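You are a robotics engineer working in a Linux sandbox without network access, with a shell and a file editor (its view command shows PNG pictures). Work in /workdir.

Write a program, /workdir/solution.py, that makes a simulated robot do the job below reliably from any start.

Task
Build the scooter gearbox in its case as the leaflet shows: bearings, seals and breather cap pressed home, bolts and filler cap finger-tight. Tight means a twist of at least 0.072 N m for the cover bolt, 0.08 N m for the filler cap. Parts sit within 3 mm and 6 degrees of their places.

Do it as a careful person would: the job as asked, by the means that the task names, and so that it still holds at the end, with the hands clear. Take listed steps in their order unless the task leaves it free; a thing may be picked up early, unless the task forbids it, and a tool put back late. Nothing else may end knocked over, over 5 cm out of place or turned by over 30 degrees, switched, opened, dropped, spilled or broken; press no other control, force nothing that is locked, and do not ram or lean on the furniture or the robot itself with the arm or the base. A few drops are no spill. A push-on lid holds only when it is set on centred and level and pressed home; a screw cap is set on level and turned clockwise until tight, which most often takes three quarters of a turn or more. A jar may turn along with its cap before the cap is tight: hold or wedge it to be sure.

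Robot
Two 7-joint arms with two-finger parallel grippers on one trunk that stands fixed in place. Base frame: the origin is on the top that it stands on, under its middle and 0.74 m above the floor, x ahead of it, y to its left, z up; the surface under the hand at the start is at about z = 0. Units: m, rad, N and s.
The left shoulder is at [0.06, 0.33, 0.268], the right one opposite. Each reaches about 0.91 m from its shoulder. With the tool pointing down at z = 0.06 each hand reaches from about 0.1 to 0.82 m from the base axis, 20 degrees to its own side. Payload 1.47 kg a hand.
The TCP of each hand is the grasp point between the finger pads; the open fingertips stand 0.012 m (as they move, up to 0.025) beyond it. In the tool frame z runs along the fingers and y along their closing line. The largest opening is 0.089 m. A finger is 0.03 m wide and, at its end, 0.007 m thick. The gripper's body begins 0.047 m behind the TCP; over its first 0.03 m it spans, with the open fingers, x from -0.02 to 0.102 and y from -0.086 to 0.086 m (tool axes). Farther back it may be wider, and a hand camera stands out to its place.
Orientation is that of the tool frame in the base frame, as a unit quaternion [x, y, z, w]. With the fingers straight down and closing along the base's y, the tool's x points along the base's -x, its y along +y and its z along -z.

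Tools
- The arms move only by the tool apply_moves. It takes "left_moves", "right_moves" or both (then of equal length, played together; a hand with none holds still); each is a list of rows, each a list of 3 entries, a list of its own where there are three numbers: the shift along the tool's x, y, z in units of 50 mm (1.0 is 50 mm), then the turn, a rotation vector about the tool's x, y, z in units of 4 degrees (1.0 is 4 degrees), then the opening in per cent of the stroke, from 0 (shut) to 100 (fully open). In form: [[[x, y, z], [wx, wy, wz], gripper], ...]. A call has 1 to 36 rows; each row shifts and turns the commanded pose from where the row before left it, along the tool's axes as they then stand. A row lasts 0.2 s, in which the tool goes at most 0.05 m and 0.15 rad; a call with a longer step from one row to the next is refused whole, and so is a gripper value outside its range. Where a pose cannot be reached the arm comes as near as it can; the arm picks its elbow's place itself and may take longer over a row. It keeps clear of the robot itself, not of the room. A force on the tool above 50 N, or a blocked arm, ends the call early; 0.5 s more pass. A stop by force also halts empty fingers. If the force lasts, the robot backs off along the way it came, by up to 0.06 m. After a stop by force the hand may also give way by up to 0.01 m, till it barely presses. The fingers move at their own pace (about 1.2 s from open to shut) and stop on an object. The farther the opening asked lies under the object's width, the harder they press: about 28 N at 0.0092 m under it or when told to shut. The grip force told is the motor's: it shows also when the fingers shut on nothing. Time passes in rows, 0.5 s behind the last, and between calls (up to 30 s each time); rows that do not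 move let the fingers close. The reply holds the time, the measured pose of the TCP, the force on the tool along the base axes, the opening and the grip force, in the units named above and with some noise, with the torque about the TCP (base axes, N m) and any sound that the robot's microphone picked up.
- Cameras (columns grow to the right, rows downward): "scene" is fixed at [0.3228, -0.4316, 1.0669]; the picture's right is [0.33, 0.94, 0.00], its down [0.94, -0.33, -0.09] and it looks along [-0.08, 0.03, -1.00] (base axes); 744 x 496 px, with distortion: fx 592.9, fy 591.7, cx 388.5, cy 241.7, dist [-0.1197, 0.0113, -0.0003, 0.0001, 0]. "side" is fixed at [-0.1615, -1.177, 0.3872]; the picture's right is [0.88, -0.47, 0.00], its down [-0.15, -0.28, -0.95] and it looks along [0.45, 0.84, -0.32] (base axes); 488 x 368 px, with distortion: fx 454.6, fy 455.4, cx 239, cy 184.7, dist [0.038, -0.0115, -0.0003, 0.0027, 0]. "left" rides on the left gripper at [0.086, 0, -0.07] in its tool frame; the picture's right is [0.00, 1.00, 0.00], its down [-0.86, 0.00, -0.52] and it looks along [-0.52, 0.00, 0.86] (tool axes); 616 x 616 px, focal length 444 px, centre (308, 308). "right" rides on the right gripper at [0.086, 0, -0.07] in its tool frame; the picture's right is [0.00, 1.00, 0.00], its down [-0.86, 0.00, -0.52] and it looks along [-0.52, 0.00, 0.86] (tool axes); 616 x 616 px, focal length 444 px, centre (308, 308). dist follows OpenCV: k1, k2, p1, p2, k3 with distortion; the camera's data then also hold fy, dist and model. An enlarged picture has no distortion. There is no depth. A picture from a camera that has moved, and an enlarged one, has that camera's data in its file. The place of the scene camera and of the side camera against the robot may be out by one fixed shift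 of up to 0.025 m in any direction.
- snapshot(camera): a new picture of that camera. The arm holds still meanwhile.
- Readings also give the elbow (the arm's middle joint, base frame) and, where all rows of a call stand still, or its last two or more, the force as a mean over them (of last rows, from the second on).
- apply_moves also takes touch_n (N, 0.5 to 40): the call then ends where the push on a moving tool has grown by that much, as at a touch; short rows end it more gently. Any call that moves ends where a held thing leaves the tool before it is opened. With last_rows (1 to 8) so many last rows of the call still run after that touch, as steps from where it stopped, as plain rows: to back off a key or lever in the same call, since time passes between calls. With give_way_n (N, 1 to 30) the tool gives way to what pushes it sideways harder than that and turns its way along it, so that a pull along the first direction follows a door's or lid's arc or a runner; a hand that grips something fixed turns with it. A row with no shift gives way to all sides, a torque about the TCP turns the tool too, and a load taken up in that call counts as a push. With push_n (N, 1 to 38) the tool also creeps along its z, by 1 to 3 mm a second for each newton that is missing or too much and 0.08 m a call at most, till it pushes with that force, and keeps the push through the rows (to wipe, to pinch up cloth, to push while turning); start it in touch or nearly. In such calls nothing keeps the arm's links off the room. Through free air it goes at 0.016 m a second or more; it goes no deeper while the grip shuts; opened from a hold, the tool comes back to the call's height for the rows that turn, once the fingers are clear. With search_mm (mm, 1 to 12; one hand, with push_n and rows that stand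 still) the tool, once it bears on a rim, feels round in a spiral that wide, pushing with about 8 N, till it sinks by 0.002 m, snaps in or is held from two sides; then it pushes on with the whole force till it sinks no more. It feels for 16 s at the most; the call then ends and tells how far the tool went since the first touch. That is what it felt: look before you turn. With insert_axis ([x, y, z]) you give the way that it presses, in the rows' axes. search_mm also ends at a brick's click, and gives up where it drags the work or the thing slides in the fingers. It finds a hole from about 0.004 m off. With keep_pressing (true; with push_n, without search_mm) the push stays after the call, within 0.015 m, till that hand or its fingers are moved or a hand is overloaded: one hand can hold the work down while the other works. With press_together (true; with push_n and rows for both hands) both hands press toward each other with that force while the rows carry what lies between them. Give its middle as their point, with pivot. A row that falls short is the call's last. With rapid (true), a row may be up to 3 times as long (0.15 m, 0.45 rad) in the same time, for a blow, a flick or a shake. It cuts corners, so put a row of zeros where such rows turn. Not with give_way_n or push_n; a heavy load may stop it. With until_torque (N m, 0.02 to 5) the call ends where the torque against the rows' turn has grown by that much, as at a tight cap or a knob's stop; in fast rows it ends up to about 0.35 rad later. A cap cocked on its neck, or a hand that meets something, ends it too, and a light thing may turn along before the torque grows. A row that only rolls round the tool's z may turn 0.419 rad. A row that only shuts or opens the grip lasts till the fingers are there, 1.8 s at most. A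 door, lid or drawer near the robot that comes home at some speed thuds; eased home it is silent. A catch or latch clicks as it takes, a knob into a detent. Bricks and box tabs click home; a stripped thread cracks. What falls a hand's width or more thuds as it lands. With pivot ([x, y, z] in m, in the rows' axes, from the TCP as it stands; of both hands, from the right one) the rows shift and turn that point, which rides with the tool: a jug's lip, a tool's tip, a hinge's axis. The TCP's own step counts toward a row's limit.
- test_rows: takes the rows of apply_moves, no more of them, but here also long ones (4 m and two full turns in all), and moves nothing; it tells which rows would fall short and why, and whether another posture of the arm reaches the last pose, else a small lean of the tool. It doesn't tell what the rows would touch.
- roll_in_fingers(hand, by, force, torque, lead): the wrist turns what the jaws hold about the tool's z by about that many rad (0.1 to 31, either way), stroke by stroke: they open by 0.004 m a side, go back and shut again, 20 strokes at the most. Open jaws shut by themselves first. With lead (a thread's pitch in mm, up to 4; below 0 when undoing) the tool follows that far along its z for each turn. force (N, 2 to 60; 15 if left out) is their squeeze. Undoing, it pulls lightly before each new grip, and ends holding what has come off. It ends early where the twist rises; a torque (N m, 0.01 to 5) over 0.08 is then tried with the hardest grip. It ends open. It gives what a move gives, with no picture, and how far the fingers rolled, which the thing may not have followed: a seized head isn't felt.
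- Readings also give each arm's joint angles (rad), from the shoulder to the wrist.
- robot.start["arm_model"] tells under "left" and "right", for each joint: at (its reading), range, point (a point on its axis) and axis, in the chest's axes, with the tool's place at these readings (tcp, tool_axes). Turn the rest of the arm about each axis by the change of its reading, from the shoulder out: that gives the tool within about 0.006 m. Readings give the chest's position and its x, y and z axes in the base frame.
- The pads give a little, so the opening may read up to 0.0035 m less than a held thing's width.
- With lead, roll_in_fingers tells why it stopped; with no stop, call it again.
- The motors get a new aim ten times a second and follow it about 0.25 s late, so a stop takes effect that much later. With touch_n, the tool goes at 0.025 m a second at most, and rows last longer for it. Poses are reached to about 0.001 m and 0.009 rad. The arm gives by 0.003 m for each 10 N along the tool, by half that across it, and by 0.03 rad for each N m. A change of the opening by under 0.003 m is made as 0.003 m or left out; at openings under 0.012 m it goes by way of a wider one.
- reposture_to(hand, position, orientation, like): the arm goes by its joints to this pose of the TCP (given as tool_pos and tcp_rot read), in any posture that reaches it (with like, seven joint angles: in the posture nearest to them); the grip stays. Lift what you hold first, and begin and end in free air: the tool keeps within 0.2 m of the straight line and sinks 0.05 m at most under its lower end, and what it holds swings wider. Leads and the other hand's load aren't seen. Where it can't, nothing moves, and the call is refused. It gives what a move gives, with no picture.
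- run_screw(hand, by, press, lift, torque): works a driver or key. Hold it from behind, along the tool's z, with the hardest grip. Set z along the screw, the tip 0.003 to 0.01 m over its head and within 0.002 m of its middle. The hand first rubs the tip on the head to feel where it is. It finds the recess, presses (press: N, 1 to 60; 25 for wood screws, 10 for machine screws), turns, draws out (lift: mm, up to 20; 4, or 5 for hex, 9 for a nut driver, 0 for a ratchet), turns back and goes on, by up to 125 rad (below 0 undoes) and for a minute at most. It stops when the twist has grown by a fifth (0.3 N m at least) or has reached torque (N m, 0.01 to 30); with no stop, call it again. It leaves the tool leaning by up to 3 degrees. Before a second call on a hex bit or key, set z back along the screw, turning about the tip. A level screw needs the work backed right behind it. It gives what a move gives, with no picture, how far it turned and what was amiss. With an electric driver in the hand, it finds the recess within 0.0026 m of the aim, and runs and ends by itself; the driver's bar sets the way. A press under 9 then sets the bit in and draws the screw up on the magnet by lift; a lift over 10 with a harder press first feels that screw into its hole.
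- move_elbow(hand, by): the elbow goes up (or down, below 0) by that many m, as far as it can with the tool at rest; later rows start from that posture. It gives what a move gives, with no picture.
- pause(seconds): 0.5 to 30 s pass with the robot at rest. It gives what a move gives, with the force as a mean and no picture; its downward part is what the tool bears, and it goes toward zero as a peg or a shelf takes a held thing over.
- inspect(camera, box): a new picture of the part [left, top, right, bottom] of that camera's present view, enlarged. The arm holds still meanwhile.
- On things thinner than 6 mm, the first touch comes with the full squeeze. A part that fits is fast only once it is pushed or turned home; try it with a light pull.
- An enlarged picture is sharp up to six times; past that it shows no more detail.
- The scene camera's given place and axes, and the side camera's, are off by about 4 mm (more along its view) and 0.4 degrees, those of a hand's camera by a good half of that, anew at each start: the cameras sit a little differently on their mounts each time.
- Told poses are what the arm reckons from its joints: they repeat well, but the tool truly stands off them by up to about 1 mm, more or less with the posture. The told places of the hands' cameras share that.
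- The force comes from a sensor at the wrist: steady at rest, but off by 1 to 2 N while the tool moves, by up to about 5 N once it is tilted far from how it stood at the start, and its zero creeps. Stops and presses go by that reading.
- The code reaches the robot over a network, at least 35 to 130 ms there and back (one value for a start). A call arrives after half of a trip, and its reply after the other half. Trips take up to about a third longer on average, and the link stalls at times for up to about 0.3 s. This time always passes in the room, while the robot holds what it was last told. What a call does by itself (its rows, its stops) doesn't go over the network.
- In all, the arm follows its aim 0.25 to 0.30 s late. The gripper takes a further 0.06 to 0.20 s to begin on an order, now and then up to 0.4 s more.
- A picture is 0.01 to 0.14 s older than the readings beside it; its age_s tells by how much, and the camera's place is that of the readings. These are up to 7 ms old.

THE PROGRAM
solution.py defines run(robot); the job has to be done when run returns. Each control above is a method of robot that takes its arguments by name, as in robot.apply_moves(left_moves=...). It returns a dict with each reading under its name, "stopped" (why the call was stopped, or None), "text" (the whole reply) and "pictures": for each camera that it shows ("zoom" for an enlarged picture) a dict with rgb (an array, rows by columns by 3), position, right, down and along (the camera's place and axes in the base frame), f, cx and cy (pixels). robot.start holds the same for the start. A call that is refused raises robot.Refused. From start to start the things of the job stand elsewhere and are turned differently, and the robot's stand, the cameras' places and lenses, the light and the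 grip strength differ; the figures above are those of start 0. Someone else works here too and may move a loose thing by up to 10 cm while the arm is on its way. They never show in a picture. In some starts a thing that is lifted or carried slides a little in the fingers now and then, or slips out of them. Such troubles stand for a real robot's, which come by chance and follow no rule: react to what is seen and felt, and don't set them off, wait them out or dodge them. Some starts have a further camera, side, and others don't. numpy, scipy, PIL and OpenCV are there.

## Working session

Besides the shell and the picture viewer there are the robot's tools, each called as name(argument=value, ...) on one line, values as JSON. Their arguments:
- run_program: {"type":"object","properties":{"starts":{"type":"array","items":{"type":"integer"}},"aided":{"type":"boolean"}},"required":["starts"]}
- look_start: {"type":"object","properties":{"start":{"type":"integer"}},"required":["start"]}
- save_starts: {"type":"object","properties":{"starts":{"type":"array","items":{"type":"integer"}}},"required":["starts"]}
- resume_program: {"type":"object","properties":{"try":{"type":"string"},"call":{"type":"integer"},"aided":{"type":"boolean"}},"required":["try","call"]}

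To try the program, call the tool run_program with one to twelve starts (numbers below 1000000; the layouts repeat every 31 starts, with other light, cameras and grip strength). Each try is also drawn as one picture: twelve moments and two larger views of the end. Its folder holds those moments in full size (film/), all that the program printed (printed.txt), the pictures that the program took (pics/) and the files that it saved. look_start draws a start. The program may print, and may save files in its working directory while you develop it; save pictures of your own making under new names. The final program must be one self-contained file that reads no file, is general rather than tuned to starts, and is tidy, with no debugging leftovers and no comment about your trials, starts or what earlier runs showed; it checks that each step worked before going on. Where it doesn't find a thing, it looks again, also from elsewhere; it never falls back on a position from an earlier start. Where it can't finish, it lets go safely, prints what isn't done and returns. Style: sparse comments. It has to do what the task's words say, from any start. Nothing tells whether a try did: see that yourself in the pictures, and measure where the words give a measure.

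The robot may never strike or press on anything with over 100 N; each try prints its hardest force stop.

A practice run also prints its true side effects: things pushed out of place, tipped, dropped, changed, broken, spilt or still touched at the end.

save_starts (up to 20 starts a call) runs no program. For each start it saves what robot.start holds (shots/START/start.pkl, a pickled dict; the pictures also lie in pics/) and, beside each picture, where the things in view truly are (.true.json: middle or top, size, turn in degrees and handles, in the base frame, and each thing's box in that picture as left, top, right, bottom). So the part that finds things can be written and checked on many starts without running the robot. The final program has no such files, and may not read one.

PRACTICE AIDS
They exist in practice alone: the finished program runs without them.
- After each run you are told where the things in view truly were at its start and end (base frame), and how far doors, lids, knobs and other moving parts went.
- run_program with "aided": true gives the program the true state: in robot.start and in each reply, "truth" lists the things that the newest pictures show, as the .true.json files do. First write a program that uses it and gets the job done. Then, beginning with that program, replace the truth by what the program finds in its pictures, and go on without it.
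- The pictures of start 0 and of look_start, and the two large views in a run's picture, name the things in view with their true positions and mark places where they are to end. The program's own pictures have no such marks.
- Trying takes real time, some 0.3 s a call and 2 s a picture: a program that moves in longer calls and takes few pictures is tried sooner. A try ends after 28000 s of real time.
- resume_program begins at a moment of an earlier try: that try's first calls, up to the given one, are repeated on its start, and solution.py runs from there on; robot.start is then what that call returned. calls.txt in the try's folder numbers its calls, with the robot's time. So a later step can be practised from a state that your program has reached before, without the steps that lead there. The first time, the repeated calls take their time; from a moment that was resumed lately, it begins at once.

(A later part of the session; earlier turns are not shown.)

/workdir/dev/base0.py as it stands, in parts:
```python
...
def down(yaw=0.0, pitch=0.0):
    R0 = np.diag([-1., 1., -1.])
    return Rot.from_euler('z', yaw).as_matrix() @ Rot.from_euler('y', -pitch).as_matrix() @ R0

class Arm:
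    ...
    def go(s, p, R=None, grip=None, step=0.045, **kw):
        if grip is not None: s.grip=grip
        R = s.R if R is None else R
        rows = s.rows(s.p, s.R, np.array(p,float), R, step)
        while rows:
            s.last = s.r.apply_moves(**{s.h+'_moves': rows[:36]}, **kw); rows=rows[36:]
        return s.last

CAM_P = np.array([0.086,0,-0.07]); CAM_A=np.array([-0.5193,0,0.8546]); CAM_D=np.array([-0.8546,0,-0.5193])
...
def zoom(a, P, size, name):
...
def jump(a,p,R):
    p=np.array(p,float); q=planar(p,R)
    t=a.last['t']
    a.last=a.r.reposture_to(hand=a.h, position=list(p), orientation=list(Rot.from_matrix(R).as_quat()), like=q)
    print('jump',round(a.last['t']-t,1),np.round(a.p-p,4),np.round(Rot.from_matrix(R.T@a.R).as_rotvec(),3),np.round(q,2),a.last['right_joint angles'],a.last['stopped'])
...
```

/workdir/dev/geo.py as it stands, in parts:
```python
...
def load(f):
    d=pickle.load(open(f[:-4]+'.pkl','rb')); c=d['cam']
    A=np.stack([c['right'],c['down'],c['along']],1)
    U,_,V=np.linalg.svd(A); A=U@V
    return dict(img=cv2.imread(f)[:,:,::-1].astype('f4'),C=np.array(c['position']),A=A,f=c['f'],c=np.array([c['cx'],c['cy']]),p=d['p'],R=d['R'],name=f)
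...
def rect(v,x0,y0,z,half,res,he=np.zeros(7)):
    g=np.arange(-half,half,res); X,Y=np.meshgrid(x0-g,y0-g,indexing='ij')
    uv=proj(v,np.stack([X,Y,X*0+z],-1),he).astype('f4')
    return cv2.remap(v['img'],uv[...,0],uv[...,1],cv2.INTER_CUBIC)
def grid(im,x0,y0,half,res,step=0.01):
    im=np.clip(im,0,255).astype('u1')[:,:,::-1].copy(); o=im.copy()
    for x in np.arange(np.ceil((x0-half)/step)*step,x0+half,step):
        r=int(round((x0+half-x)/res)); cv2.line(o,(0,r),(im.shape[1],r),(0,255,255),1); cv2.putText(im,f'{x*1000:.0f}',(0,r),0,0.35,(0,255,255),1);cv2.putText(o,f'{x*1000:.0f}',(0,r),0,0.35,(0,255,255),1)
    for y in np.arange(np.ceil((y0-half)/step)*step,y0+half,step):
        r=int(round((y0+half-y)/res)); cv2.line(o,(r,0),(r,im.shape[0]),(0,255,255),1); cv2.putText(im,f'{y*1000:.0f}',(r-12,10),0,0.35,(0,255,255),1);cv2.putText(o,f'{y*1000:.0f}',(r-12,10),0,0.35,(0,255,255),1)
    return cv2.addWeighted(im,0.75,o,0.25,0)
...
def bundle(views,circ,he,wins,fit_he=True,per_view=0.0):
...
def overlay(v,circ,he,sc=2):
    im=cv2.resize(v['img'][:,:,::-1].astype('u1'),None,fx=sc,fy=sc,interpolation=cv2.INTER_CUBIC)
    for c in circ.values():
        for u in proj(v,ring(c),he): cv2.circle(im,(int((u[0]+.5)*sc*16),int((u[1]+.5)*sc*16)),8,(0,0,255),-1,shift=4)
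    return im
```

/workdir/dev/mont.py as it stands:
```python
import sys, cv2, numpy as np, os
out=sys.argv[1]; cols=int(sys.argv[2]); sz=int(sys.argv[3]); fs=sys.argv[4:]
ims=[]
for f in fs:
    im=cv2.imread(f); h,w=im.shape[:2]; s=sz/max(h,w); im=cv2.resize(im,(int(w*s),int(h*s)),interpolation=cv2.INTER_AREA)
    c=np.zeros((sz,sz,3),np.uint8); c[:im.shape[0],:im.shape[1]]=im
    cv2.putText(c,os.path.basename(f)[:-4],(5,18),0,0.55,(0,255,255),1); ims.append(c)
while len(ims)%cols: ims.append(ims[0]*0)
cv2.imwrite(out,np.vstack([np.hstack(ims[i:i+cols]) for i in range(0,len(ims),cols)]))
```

View /workdir/pics/a.jpg

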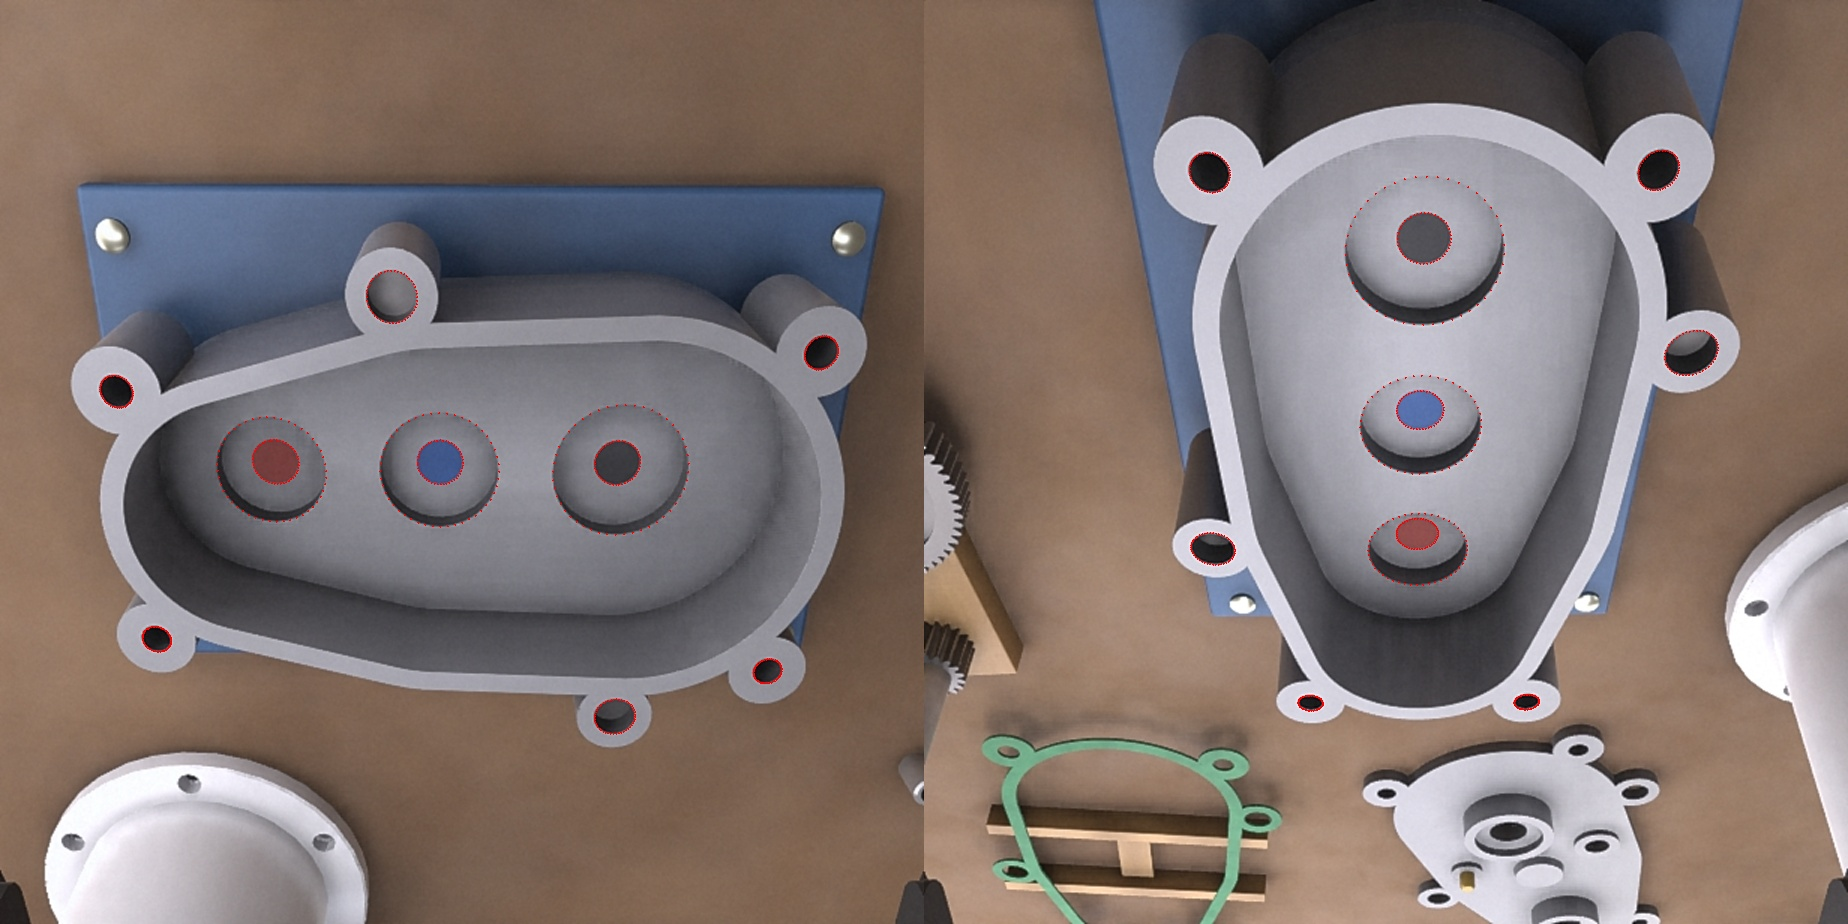

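```bash
cd /workdir; python3 -c "
import sys; sys.path.insert(0,'dev')
from geo import *
c,he=pickle.load(open('dev/case_fit.pkl','rb'))
V=[load(f) for f in sorted(glob.glob('runs/006_start0/cover*.png'))]
ims=[grid(np.mean([rect(V[i],0.176,-0.138,z,0.115,0.00025,he) for i in range(5)],0),0.176,-0.138,0.115,0.00025) for z in (0.006,0.018)]
cv2.imwrite('pics/a.jpg',np.hstack(ims))
"
```

```text
(no output)
```

View /workdir/pics/a.jpg

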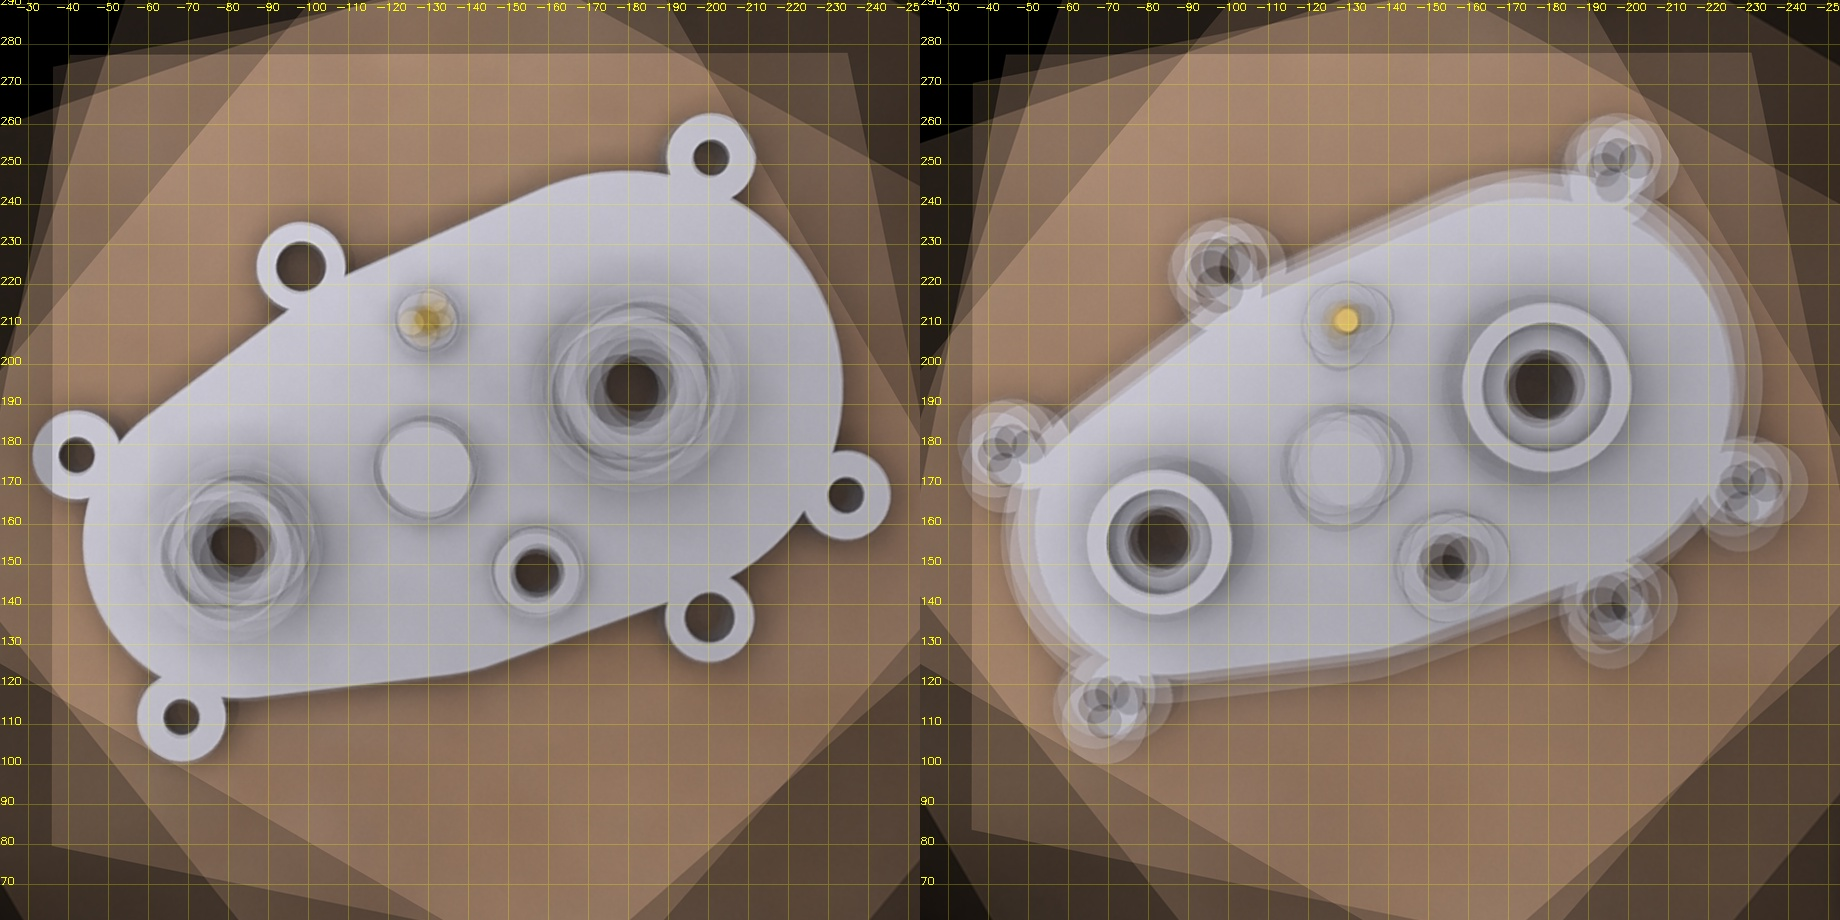

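```bash
cd /workdir; cat > dev/g2.py <<'EOF'
import sys; sys.path.insert(0,'dev')
from geo import *
cc,he=pickle.load(open('dev/case_fit.pkl','rb'))
V=[load(f) for f in sorted(glob.glob('runs/006_start0/cover*.png'))]
c=dict(b1=[177.3,-42,6,4.5],b2=[111.7,-68.3,6,4.5],b3=[251.5,-200.7,6,4.5],b4=[167.2,-234.5,6,4.5],d1=[224.3,-98.2,6,6.3],d2=[136.7,-200.2,6,6.3],
 io=[155,-82.7,18,18],ii=[155,-82.7,18,13],oo=[194.2,-179.5,18,21],oi=[194.2,-179.5,18,16],nip=[211,-129.7,18,3],fo=[148.3,-157,9,10.5],fi=[148.3,-157,9,5.2],mid=[173.8,-129.2,9,11.5],nb=[211,-129.7,8,7.5],
 ih=[155,-82.7,12,7.5],oh=[194.2,-179.5,12,8.5])
c={k:np.array(v)/1000 for k,v in c.items()}
c,he,dv=bundle(V,c,he,[4,3,2,2],fit_he=False,per_view=0.001)
def local(c,a,b):
    u=(c[b][:2]-c[a][:2]); u/=np.linalg.norm(u); v=np.array([-u[1],u[0]])
    o=(c['b1'][:2]+c['b2'][:2]+c['b3'][:2]+c['b4'][:2])/4
    u=(c['b3'][:2]+c['b4'][:2]-c['b1'][:2]-c['b2'][:2]); u/=np.linalg.norm(u); v=np.array([-u[1],u[0]])
    print('origin',o,np.degrees(np.arctan2(u[1],u[0])))
    for k,x in c.items(): print(k,np.round(np.r_[(x[:2]-o)@u,(x[:2]-o)@v,x[2:]]*1000,2))
local(c,'b1','b3'); local(cc,'b1','b3')
cv2.imwrite('pics/a.jpg',np.hstack([overlay(V[i],c,he+dv[i],1.5) for i in (0,4)]))
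EOF
python3 dev/g2.py
```

```text
4 med 0.14154941657710074 [ 0.79  0.48 -3.91  4.39  0.67  0.1  -0.  ]
3 med 0.10943434746537874 [ 0.79  0.48 -3.91  4.39  0.67  0.1  -0.  ]
2 med 0.10679048344506471 [ 0.79  0.48 -3.91  4.39  0.67  0.1  -0.  ]
2 med 0.1066686290217221 [ 0.79  0.48 -3.91  4.39  0.67  0.1  -0.  ]
origin [ 0.1770655  -0.13643197] -68.20119533277996
b1 [-87.47  35.29   5.83   4.47]
b2 [-87.5  -35.29   5.73   4.48]
b3 [87.44 45.47  5.76  4.47]
b4 [ 87.53 -45.47   5.53   4.48]
d1 [-17.88  58.26   5.83   6.23]
d2 [ 44.47 -61.25   5.5    6.24]
io [-5.780e+01 -1.000e-02  1.776e+01  1.810e+01]
ii [-5.781e+01 -1.000e-02  1.770e+01  1.317e+01]
oo [ 4.655e+01 -1.000e-02  1.761e+01  2.112e+01]
oi [46.55  0.   17.58 16.19]
nip [ 6.34 34.16 17.16  2.88]
fo [  8.41 -34.14   8.6   11.06]
fi [  8.42 -34.14   8.64   6.08]
mid [-7.65 -0.02  9.61 12.05]
nb [ 6.38 34.1   8.75  8.01]
ih [-5.781e+01 -1.000e-02  1.379e+01  7.940e+00]
oh [46.54  0.   13.67  8.85]
origin [ 0.24022747 -0.43037355] -90.10930525715901
dr [-57.95   0.06  15.39   6.98]
db [-7.73  0.07 15.32  6.98]
dk [46.49  0.07 15.24  6.95]
b1 [-87.57  35.35  63.75   4.04]
b2 [-87.56 -35.35  63.6    4.03]
b3 [87.56 45.47 63.48  4.07]
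b4 [ 87.58 -45.47  63.3    4.06]
d1 [-17.86  58.33  63.57   6.06]
d2 [ 44.52 -61.25  63.27   6.06]
pr [-58.01   0.07  23.11  16.28]
pb [-7.76  0.06 23.06 17.75]
pk [46.46  0.07 22.99 20.25]
```

View /workdir/pics/a.jpg

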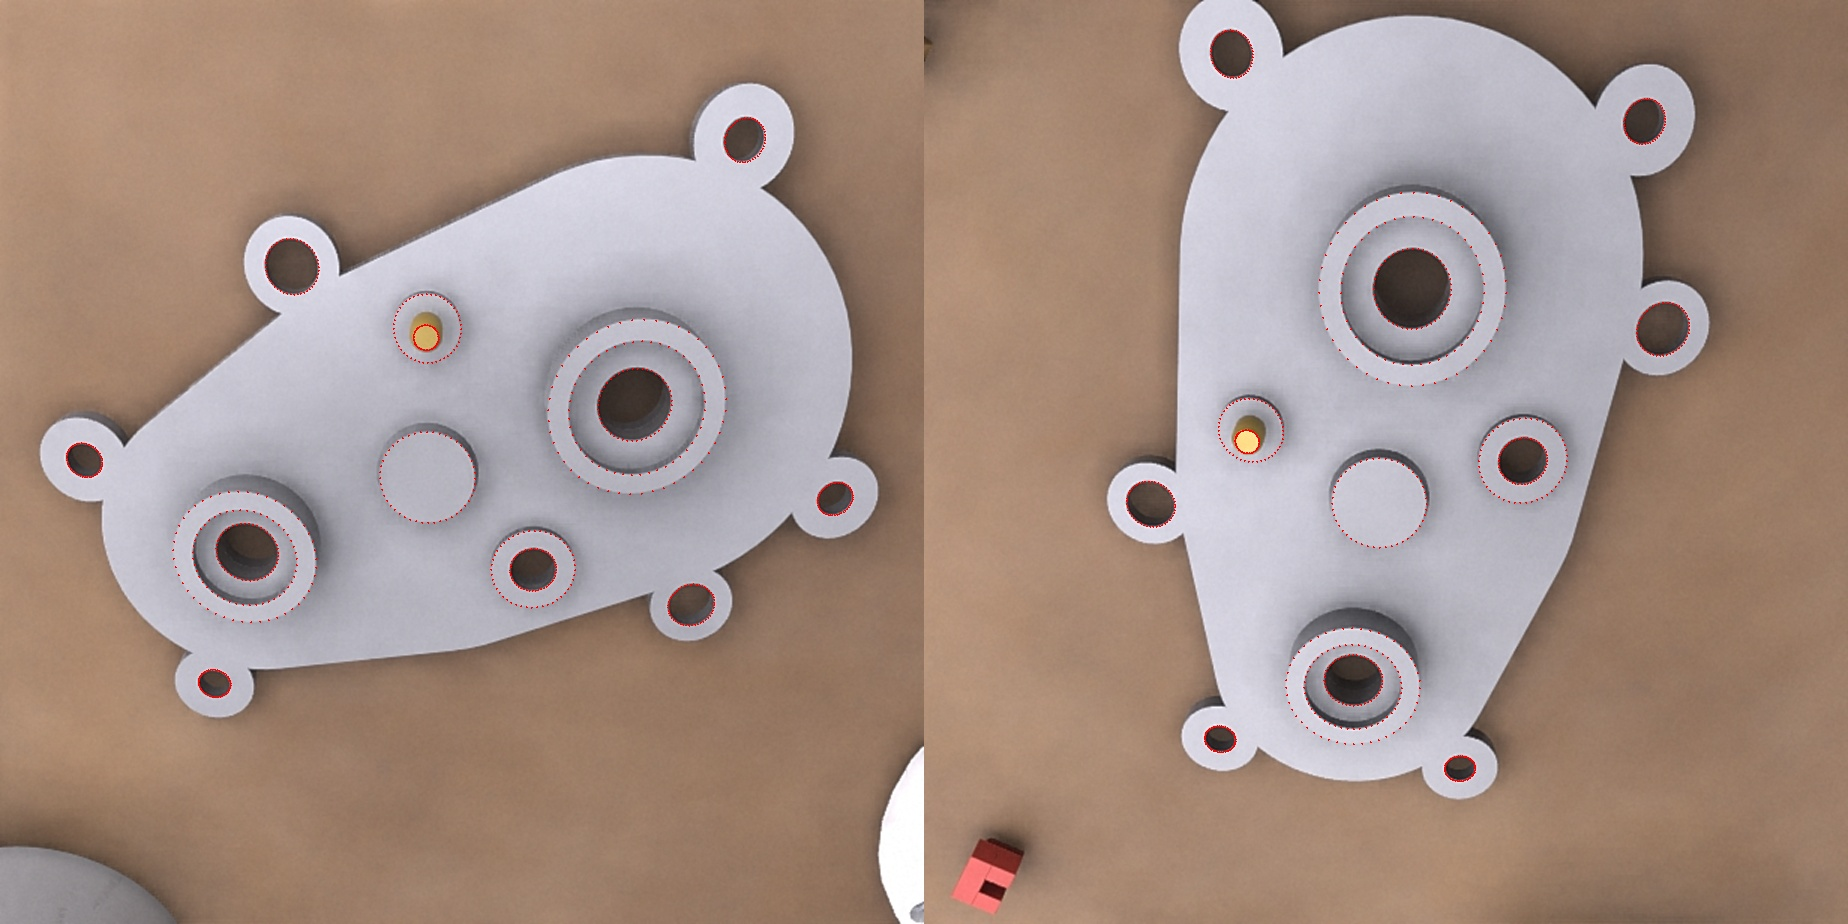

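```bash
cd /workdir; cat > dev/g3.py <<'EOF'
import sys; sys.path.insert(0,'dev')
from geo import *
cc,he=pickle.load(open('dev/case_fit.pkl','rb'))
items=dict(big=([0.07,-0.696,0.012],0.025), med=([0.157,-0.718,0.011],0.025), small=([0.156,-0.641,0.010],0.025), dowel=([0.203,-0.604,0.018],0.0125),
      gear=([0.273,-0.648,0.022],0.05), washer=([0.386,-0.597,0.016],0.025), bolt=([0.45,-0.584,0.036],0.0125),
      breather=([0.255,-0.769,0.015],0.0125), filler=([0.293,-0.725,0.02],0.025), seal1=([0.39,-0.748,0.007],0.025), seal2=([0.39,-0.675,0.007],0.025),
      outs=([0.427,-0.487,0.098],0.0125), counter=([0.422,-0.402,0.058],0.0125), ins=([0.417,-0.317,0.088],0.0125))
ims=[]
for k,(P,h) in items.items():
    v=load(f'runs/004_start0/t_{k}.png')
    im=grid(rect(v,P[0],P[1],P[2],h,h/190,he)[:380,:380],P[0],P[1],h,h/190,0.005 if h<0.03 else 0.01); cv2.putText(im,k,(150,370),0,0.6,(0,0,255),1); ims.append(im)
ims.append(ims[0]*0)
cv2.imwrite('pics/a.jpg',np.vstack([np.hstack(ims[i:i+5]) for i in (0,5,10)]))
EOF
python3 dev/g3.py
```

```text
(no output)
```

View /workdir/pics/a.jpg

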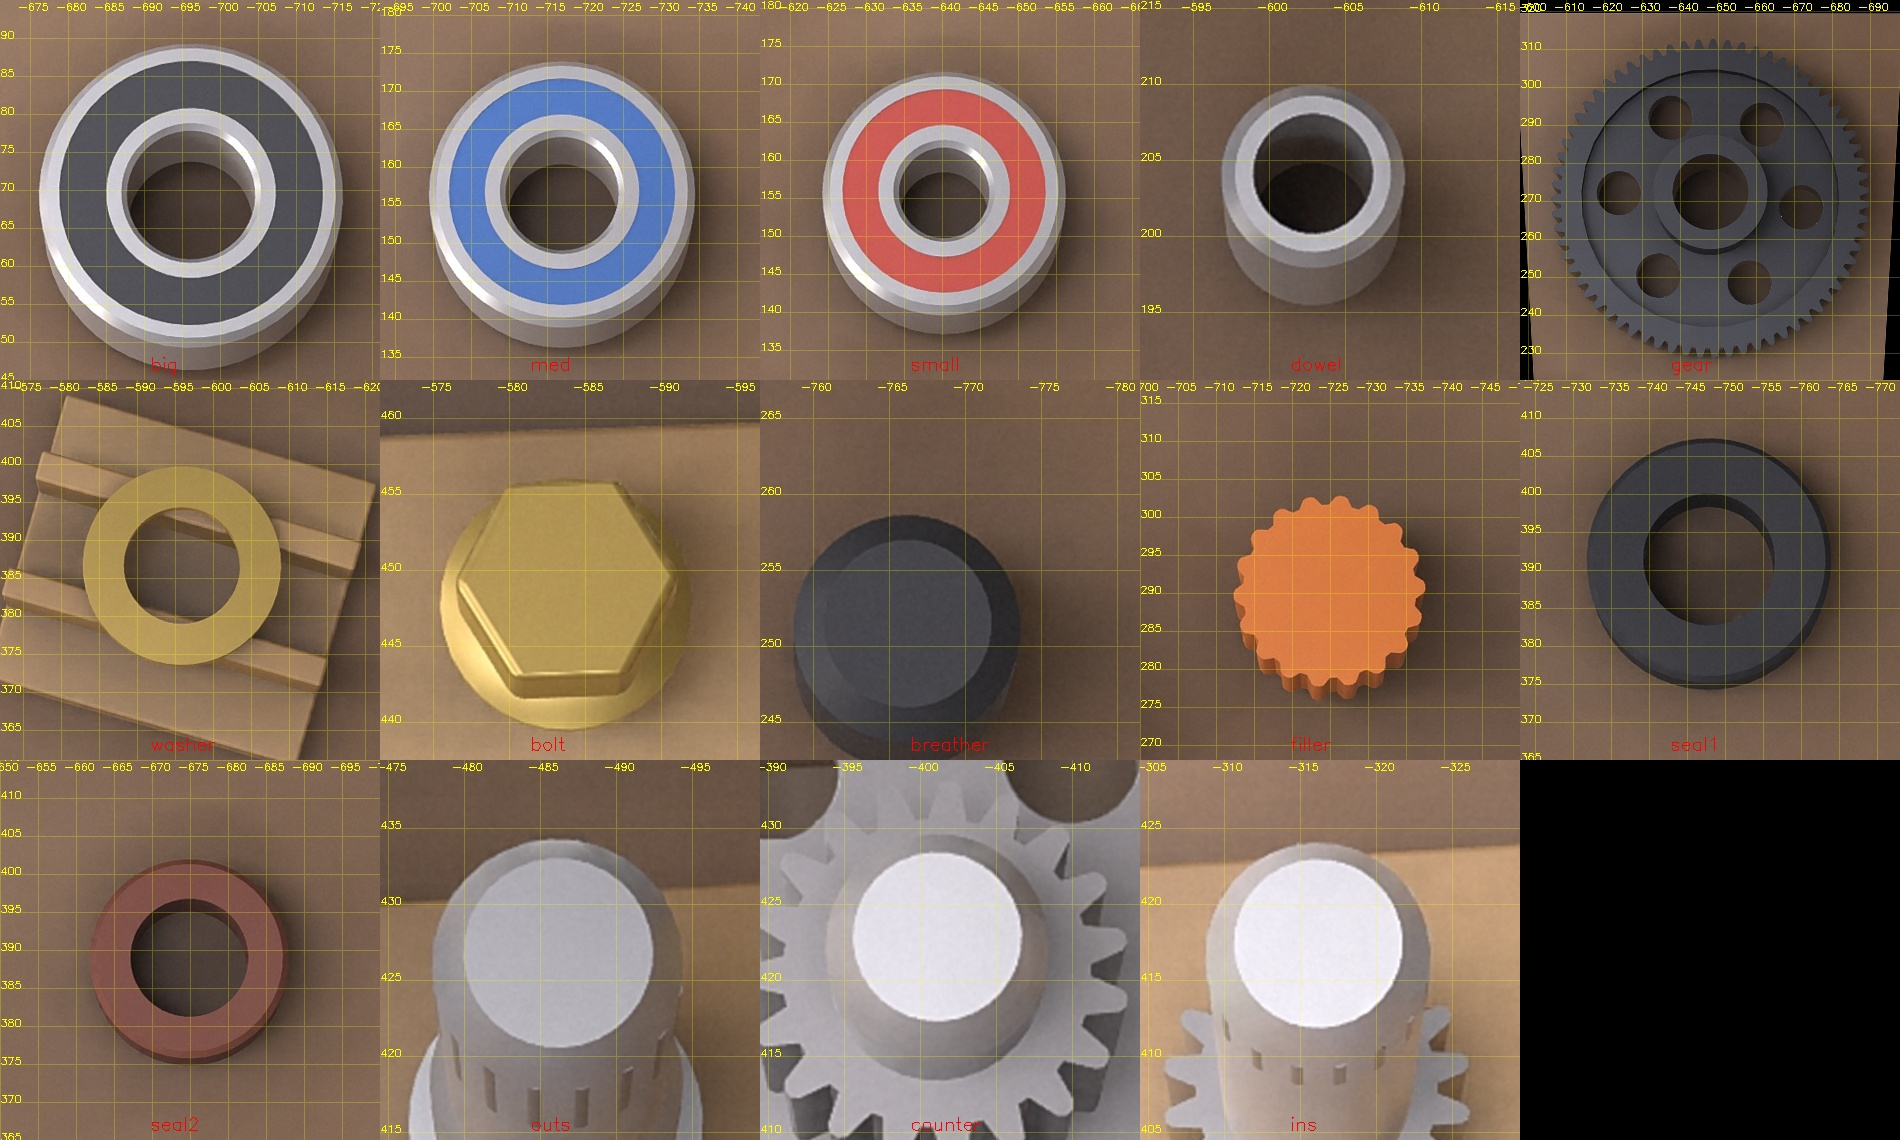

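```bash
cd /workdir; cat dev/base0.py > solution.py; cat >> solution.py <<'EOF'

def run(robot):
    a = Arm(robot); b=Arm(robot,'left')
    D=np.radians
    S=np.array([0.33,-0.36,0.25])
    R=down(D(-90),D(70)); ray=R@(CAM_A-0.2*CAM_D); ray/=np.linalg.norm(ray)
    b.go(S-ray*0.28-R@CAM_P,R)
    print(b.p, S-ray*0.28-R@CAM_P)
    G=lambda w: w/0.0888*100
    def grip(w):
        a.grip=G(w); a.last=robot.apply_moves(right_moves=[[[0,0,0],[0,0,0],a.grip]]*2)
    items=dict(
      outs=([0.4268,-0.4865],0.098,0.022,0.017,25,0.046),counter=([0.4225,-0.4013],0.058,0.012,0.015,25,0.026),ins=([0.4172,-0.3163],0.088,0.022,0.015,30,0.041),
      bolt=([0.4495,-0.5835],0.036,0.007,0.013,92,0.018),gear=([0.2725,-0.648],0.022,0.008,0.030,90,0.011),
      breather=([0.2515,-0.766],0.015,0.008,0.015,90,0.008),filler=([0.290,-0.725],0.02,0.008,0.025,130,0.012),seal1=([0.391,-0.748],0.007,0.004,0.032,90,0.003),
      seal2=([0.389,-0.675],0.007,0.004,0.026,90,0.003),dowel=([0.204,-0.603],0.018,0.008,0.012,60,0.009),med=([0.157,-0.717],0.011,0.006,0.035,90,0.005))
    for n,(xy,top,dep,w,yaw,mid) in items.items():
        if n=='bolt': yaw=32
        R=down(D(yaw)); z=top-dep+0.0247
        jump(a,[*xy,0.2],R); grip(w+0.016)
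        a.go([*xy,z+0.02],R); a.go([*xy,z],R,touch_n=5)
        f0=robot.pause(seconds=0.5)['right_force']
        p0=a.p.copy()
        zoom(a,[*xy,top],0.07,'g_'+n)
        grip(max(0,w-0.012)); grip(max(0,w-0.012))
        o=a.last['right_opening']; gf=a.last['right_grip_force']
        a.go([*xy,0.2],R)
        f1=robot.pause(seconds=0.8)['right_force']
        print(n,'opening',o,gf,a.last['right_opening'],'weight',np.round(np.array(f1)-f0,2),p0)
        jump(a,S+[0,0,z-mid],down(D(90)))
        zoom(a,a.p-[0,0,z-mid],0.09,'h_'+n)
        b.last=a.last
        zoom(b,S,max(0.05,mid*2.6,0.1*(n in('gear','counter'))),'s_'+n)
        jump(a,[*xy,0.2],R)
        a.go(p0+[0,0,0.03],R); a.go(p0+[0,0,0.002],R,touch_n=4);a.go(p0-[0,0,0.001],R,touch_n=4)
        grip(w+0.016); a.go([*xy,0.2],R)
    jump(a,[0.25,-0.42,0.2],down(D(90)))
    for ax in range(3):
        for sgn in (1,-1):
            out=[]
            for i in range(8):
                d=[0,0,0]; d[ax]=sgn*0.005
                p=a.p; a.last=robot.apply_moves(right_moves=[[d,[0,0,0],a.grip]]); out.append(list(np.round(a.R.T@(a.p-p)*1e4).astype(int).tolist()))
            print(ax,sgn,out)
EOF
```

```text
(no output)
```

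run_program(starts=[0])

```text
start 0: the program ran to its end; ended at 317 s after 259 calls; force stops 0; side effects: none; picture: runs/007_start0/film.png
truly, at the start (base frame, m): input shaft middle [0.417, -0.317, 0.047], turned -87.0 degrees; countershaft middle [0.422, -0.402, 0.032], turned -87.0 degrees; output shaft middle [0.427, -0.487, 0.052], turned -87.0 degrees; final gear middle [0.273, -0.648, 0.011], turned -94.0 degrees; thrust washer middle [0.386, -0.597, 0.015], turned -106.0 degrees; hollow dowel middle [0.116, -0.6, 0.009], turned -68.0 degrees; hollow dowel middle [0.203, -0.604, 0.009], turned -57.0 degrees; case gasket middle [0.375, -0.154, 0.013], turned -97.0 degrees; gearbox cover middle [0.176, -0.138, 0.009], turned -68.0 degrees; small ball bearing middle [0.156, -0.641, 0.005], turned -98.0 degrees; medium ball bearing middle [0.157, -0.718, 0.006], turned -82.0 degrees; large ball bearing middle [0.07, -0.696, 0.006], turned -77.0 degrees; cover bolt middle [0.448, -0.548, 0.018], turned -88.0 degrees; cover bolt middle [0.45, -0.584, 0.018], turned -88.0 degrees; cover bolt middle [0.451, -0.62, 0.018], turned -88.0 degrees; cover bolt middle [0.452, -0.656, 0.018], turned -88.0 degrees
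truly, at the end (base frame, m): input shaft middle [0.415, -0.317, 0.047], turned -86.0 degrees; countershaft middle [0.42, -0.401, 0.032], turned -87.0 degrees; output shaft middle [0.424, -0.487, 0.052], turned -86.0 degrees; final gear middle [0.273, -0.649, 0.011], turned -94.0 degrees; thrust washer middle [0.386, -0.597, 0.015], turned -106.0 degrees; hollow dowel middle [0.116, -0.6, 0.009], turned -68.0 degrees; hollow dowel middle [0.203, -0.605, 0.009], turned -57.0 degrees; case gasket middle [0.375, -0.154, 0.013], turned -97.0 degrees; gearbox cover middle [0.176, -0.138, 0.009], turned -68.0 degrees; small ball bearing middle [0.156, -0.641, 0.005], turned -98.0 degrees; medium ball bearing middle [0.158, -0.718, 0.006], turned -83.0 degrees; large ball bearing middle [0.07, -0.696, 0.006], turned -77.0 degrees; cover bolt middle [0.448, -0.548, 0.018], turned -88.0 degrees; cover bolt middle [0.45, -0.584, 0.018], turned -88.0 degrees; cover bolt middle [0.451, -0.62, 0.018], turned -88.0 degrees; cover bolt middle [0.452, -0.656, 0.018], turned -88.0 degrees
-0.9   0.23  0.    1.83  0.    1.08  0.67] [-0.864, 0.236, -0.044, 1.827, 0.012, 1.08, 0.656] None
jump 1.0 [-0.0002  0.      0.0001] [-0.001  0.001  0.001] [-0.81  0.05  0.    2.06  0.    1.03  0.76] [-0.777, 0.052, -0.031, 2.063, -0.002, 1.028, 0.764] None
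seal2 opening 0.0135 0.1 0.0135 weight [-0.2  0.4 -0.3] [ 0.389  -0.6744  0.0281]
jump 3.9 [-0.0001 -0.0004  0.0003] [ 0.001  0.001 -0.003] [-0.11 -0.73  0.    2.52  0.    1.35  1.46] [-0.131, -0.728, 0.016, 2.522, 0.009, 1.347, 1.447] None
jump 2.7 [0.0005 0.0015 0.0003] [-0.001  0.001 -0.003] [-0.81  0.05  0.    2.06  0.    1.03  0.76] [-0.726, 0.049, -0.08, 2.066, 0.002, 1.026, 0.761] None
jump 1.5 [-0.0003 -0.0005  0.    ] [ 0.002  0.001 -0.003] [-1.09 -0.53  0.    2.62  0.    1.06  1.01] [-1.086, -0.534, 0.0, 2.618, -0.002, 1.056, 1.007] None
dowel opening 0.012 27.9 0.012 weight [ 0.1 -0.3  0.1] [ 0.2035 -0.6027  0.0338]
jump 4.1 [ 0.0005 -0.0005  0.0005] [-0.004  0.001  0.003] [-0.11 -0.73  0.    2.52  0.    1.35  1.46] [-0.129, -0.723, 0.014, 2.513, 0.007, 1.354, 1.454] None
jump 2.9 [ 0.0006 -0.0002  0.0009] [ 0.005 -0.001  0.002] [-1.09 -0.53  0.    2.62  0.    1.06  1.01] [-1.086, -0.536, 0.0, 2.616, 0.003, 1.058, 1.009] None
jump 1.7 [0.0001 0.0003 0.0006] [-0.001 -0.001  0.003] [-1.33 -0.2   0.    2.34  0.    1.    0.25] [-1.326, -0.202, 0.002, 2.339, 0.0, 1.007, 0.248] None
med opening 0.0348 28.0 0.0348 weight [-0.2  0.2 -0.9] [ 0.1574 -0.7169  0.0296]
jump 3.7 [0.0011 0.0005 0.    ] [ 0.     0.    -0.003] [-0.11 -0.73  0.    2.52  0.    1.35  1.46] [-0.127, -0.724, 0.014, 2.52, 0.009, 1.346, 1.449] None
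jump 2.6 [ 0.0002 -0.0006  0.0003] [ 0.     0.    -0.003] [-1.33 -0.2   0.    2.34  0.    1.    0.25] [-1.335, -0.201, 0.009, 2.339, 0.005, 1.002, 0.239] None
jump 2.5 [ 0.0003 -0.0009 -0.0005] [ 0.  0. -0.] [-0.44 -0.99  0.    2.86  0.    1.27  1.13] [-0.454, -0.986, 0.007, 2.857, 0.005, 1.271, 1.121] None
0 1 [[0, -1, -1], [0, 0, 0], [0, 0, 0], [0, 0, 0], [0, 0, 0], [9, 7, -11], [0, 0, 1], [0, 0, -1]]
0 -1 [[0, 0, 0], [0, 0, 1], [0, 0, 0], [-10, -5, 0], [0, 0, 0], [0, 0, 0], [0, 0, 0], [0, 0, 0]]
1 1 [[0, 0, 0], [0, 0, 0], [-2, 10, 0], [0, 0, 0], [0, 0, 0], [0, 0, 0], [0, 0, 0], [-5, 10, 1]]
1 -1 [[0, 0, 1], [3, -12, -3], [0, 1, 0], [0, 0, 0], [0, 0, 0], [0, 0, 0], [4, -9, 4], [1, -1, -1]]
2 1 [[0, 0, 0], [-8, -3, 10], [0, 0, -1], [0, 0, 0], [0, 0, 0], [0, 0, 0], [-1, 3, 12], [-1, 0, 0]]
2 -1 [[0, 0, 0], [0, 0, 0], [0, -2, -12], [-1, 0, 0], [0, 0, 0], [0, 0, 0], [0, 0, 0], [2, 1, -6]]
```

```bash
cd /workdir/runs/007_start0; grep -v jump printed.txt | cut -c1-250; python3 ../../dev/mont.py ../../pics/a.jpg 4 470 s_*.png;  python3 ../../dev/mont.py ../../pics/b.jpg 4 400 h_*.png
```

```text
[ 0.3305 -0.175   0.307 ] [ 0.33       -0.17519224  0.30699365]
outs opening 0.0168 27.6 0.0168 weight [-0.3 -0.1 -1.7] [ 0.4272 -0.4865  0.1002]
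counter opening 0.0147 27.9 0.0147 weight [ 0.2 -0.3 -3.9] [ 0.4227 -0.4014  0.0703]
ins opening 0.0147 27.9 0.0147 weight [-0.3 -0.3 -1.2] [ 0.4165 -0.3159  0.0903]
bolt opening 0.0132 28.0 0.0132 weight [ 0.4  0.1 -0.7] [ 0.4489 -0.5824  0.0529]
gear opening 0.03 27.6 0.03 weight [ 0.7  0.1 -3.7] [ 0.272  -0.6479  0.0387]
breather opening 0.0147 28.1 0.0147 weight [0.  0.  0.3] [ 0.2516 -0.7658  0.0312]
filler opening 0.0243 27.7 0.0243 weight [ 0.  -0.3  0.2] [ 0.2905 -0.7252  0.0369]
seal1 opening 0.0315 27.5 0.0315 weight [ 0.1 -0.1 -0.2] [ 0.3918 -0.7477  0.0276]
seal2 opening 0.0135 0.1 0.0135 weight [-0.2  0.4 -0.3] [ 0.389  -0.6744  0.0281]
dowel opening 0.012 27.9 0.012 weight [ 0.1 -0.3  0.1] [ 0.2035 -0.6027  0.0338]
med opening 0.0348 28.0 0.0348 weight [-0.2  0.2 -0.9] [ 0.1574 -0.7169  0.0296]
0 1 [[0, -1, -1], [0, 0, 0], [0, 0, 0], [0, 0, 0], [0, 0, 0], [9, 7, -11], [0, 0, 1], [0, 0, -1]]
0 -1 [[0, 0, 0], [0, 0, 1], [0, 0, 0], [-10, -5, 0], [0, 0, 0], [0, 0, 0], [0, 0, 0], [0, 0, 0]]
1 1 [[0, 0, 0], [0, 0, 0], [-2, 10, 0], [0, 0, 0], [0, 0, 0], [0, 0, 0], [0, 0, 0], [-5, 10, 1]]
1 -1 [[0, 0, 1], [3, -12, -3], [0, 1, 0], [0, 0, 0], [0, 0, 0], [0, 0, 0], [4, -9, 4], [1, -1, -1]]
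2 1 [[0, 0, 0], [-8, -3, 10], [0, 0, -1], [0, 0, 0], [0, 0, 0], [0, 0, 0], [-1, 3, 12], [-1, 0, 0]]
2 -1 [[0, 0, 0], [0, 0, 0], [0, -2, -12], [-1, 0, 0], [0, 0, 0], [0, 0, 0], [0, 0, 0], [2, 1, -6]]
```

View /workdir/pics/a.jpg

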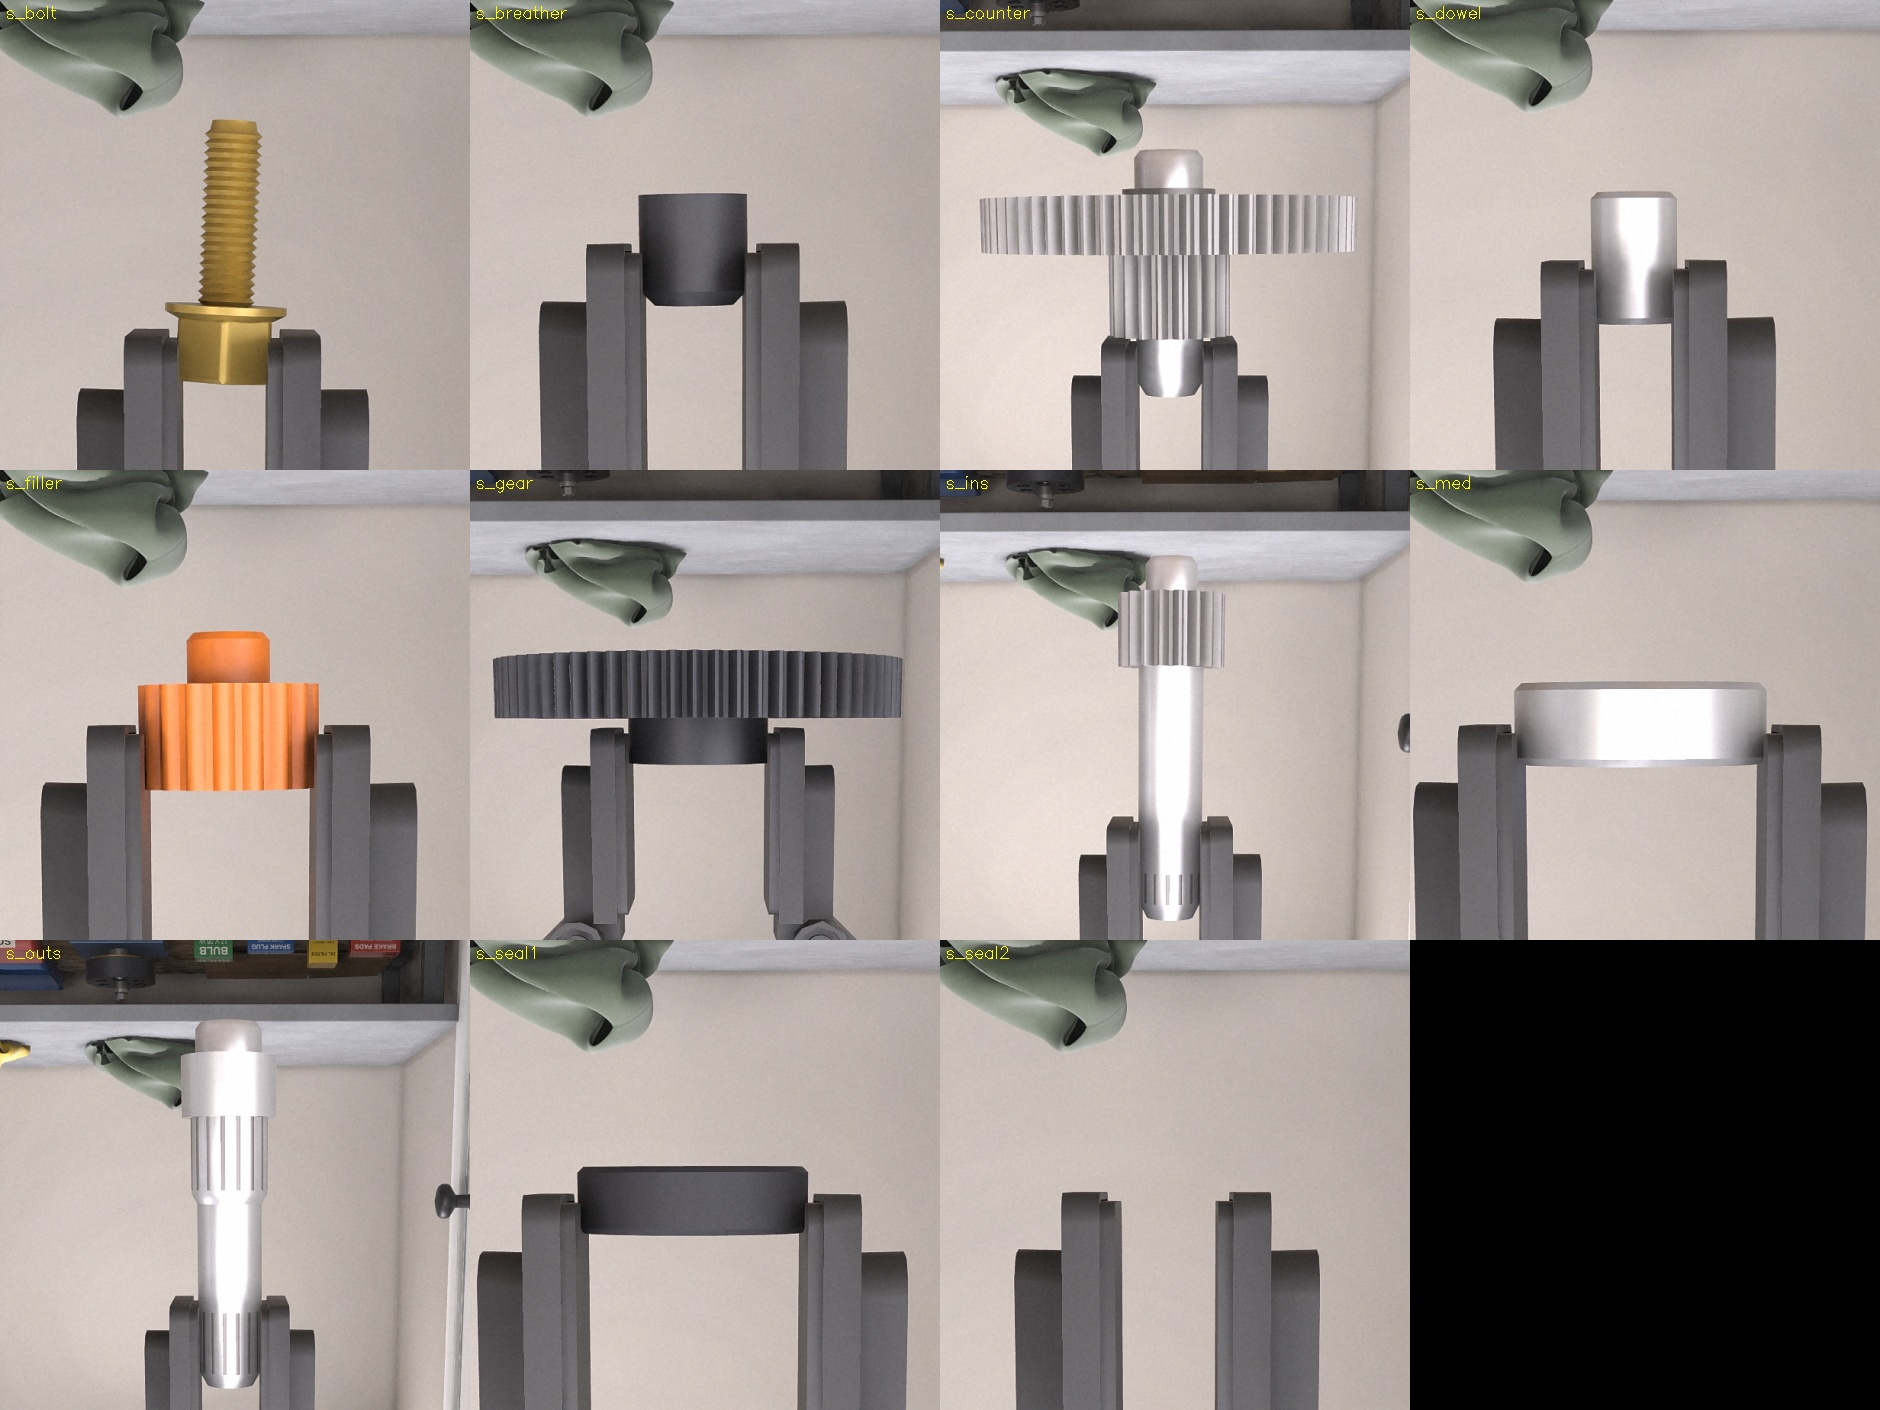

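```bash
cd /workdir/runs/007_start0; python3 ../../dev/mont.py ../../pics/b.jpg 5 330 g_seal2.png g_seal1.png g_bolt.png g_gear.png h_{bolt,breather,counter,dowel,filler,gear,ins,med,outs,seal1}.png film/11*
```

```text
(no output)
```

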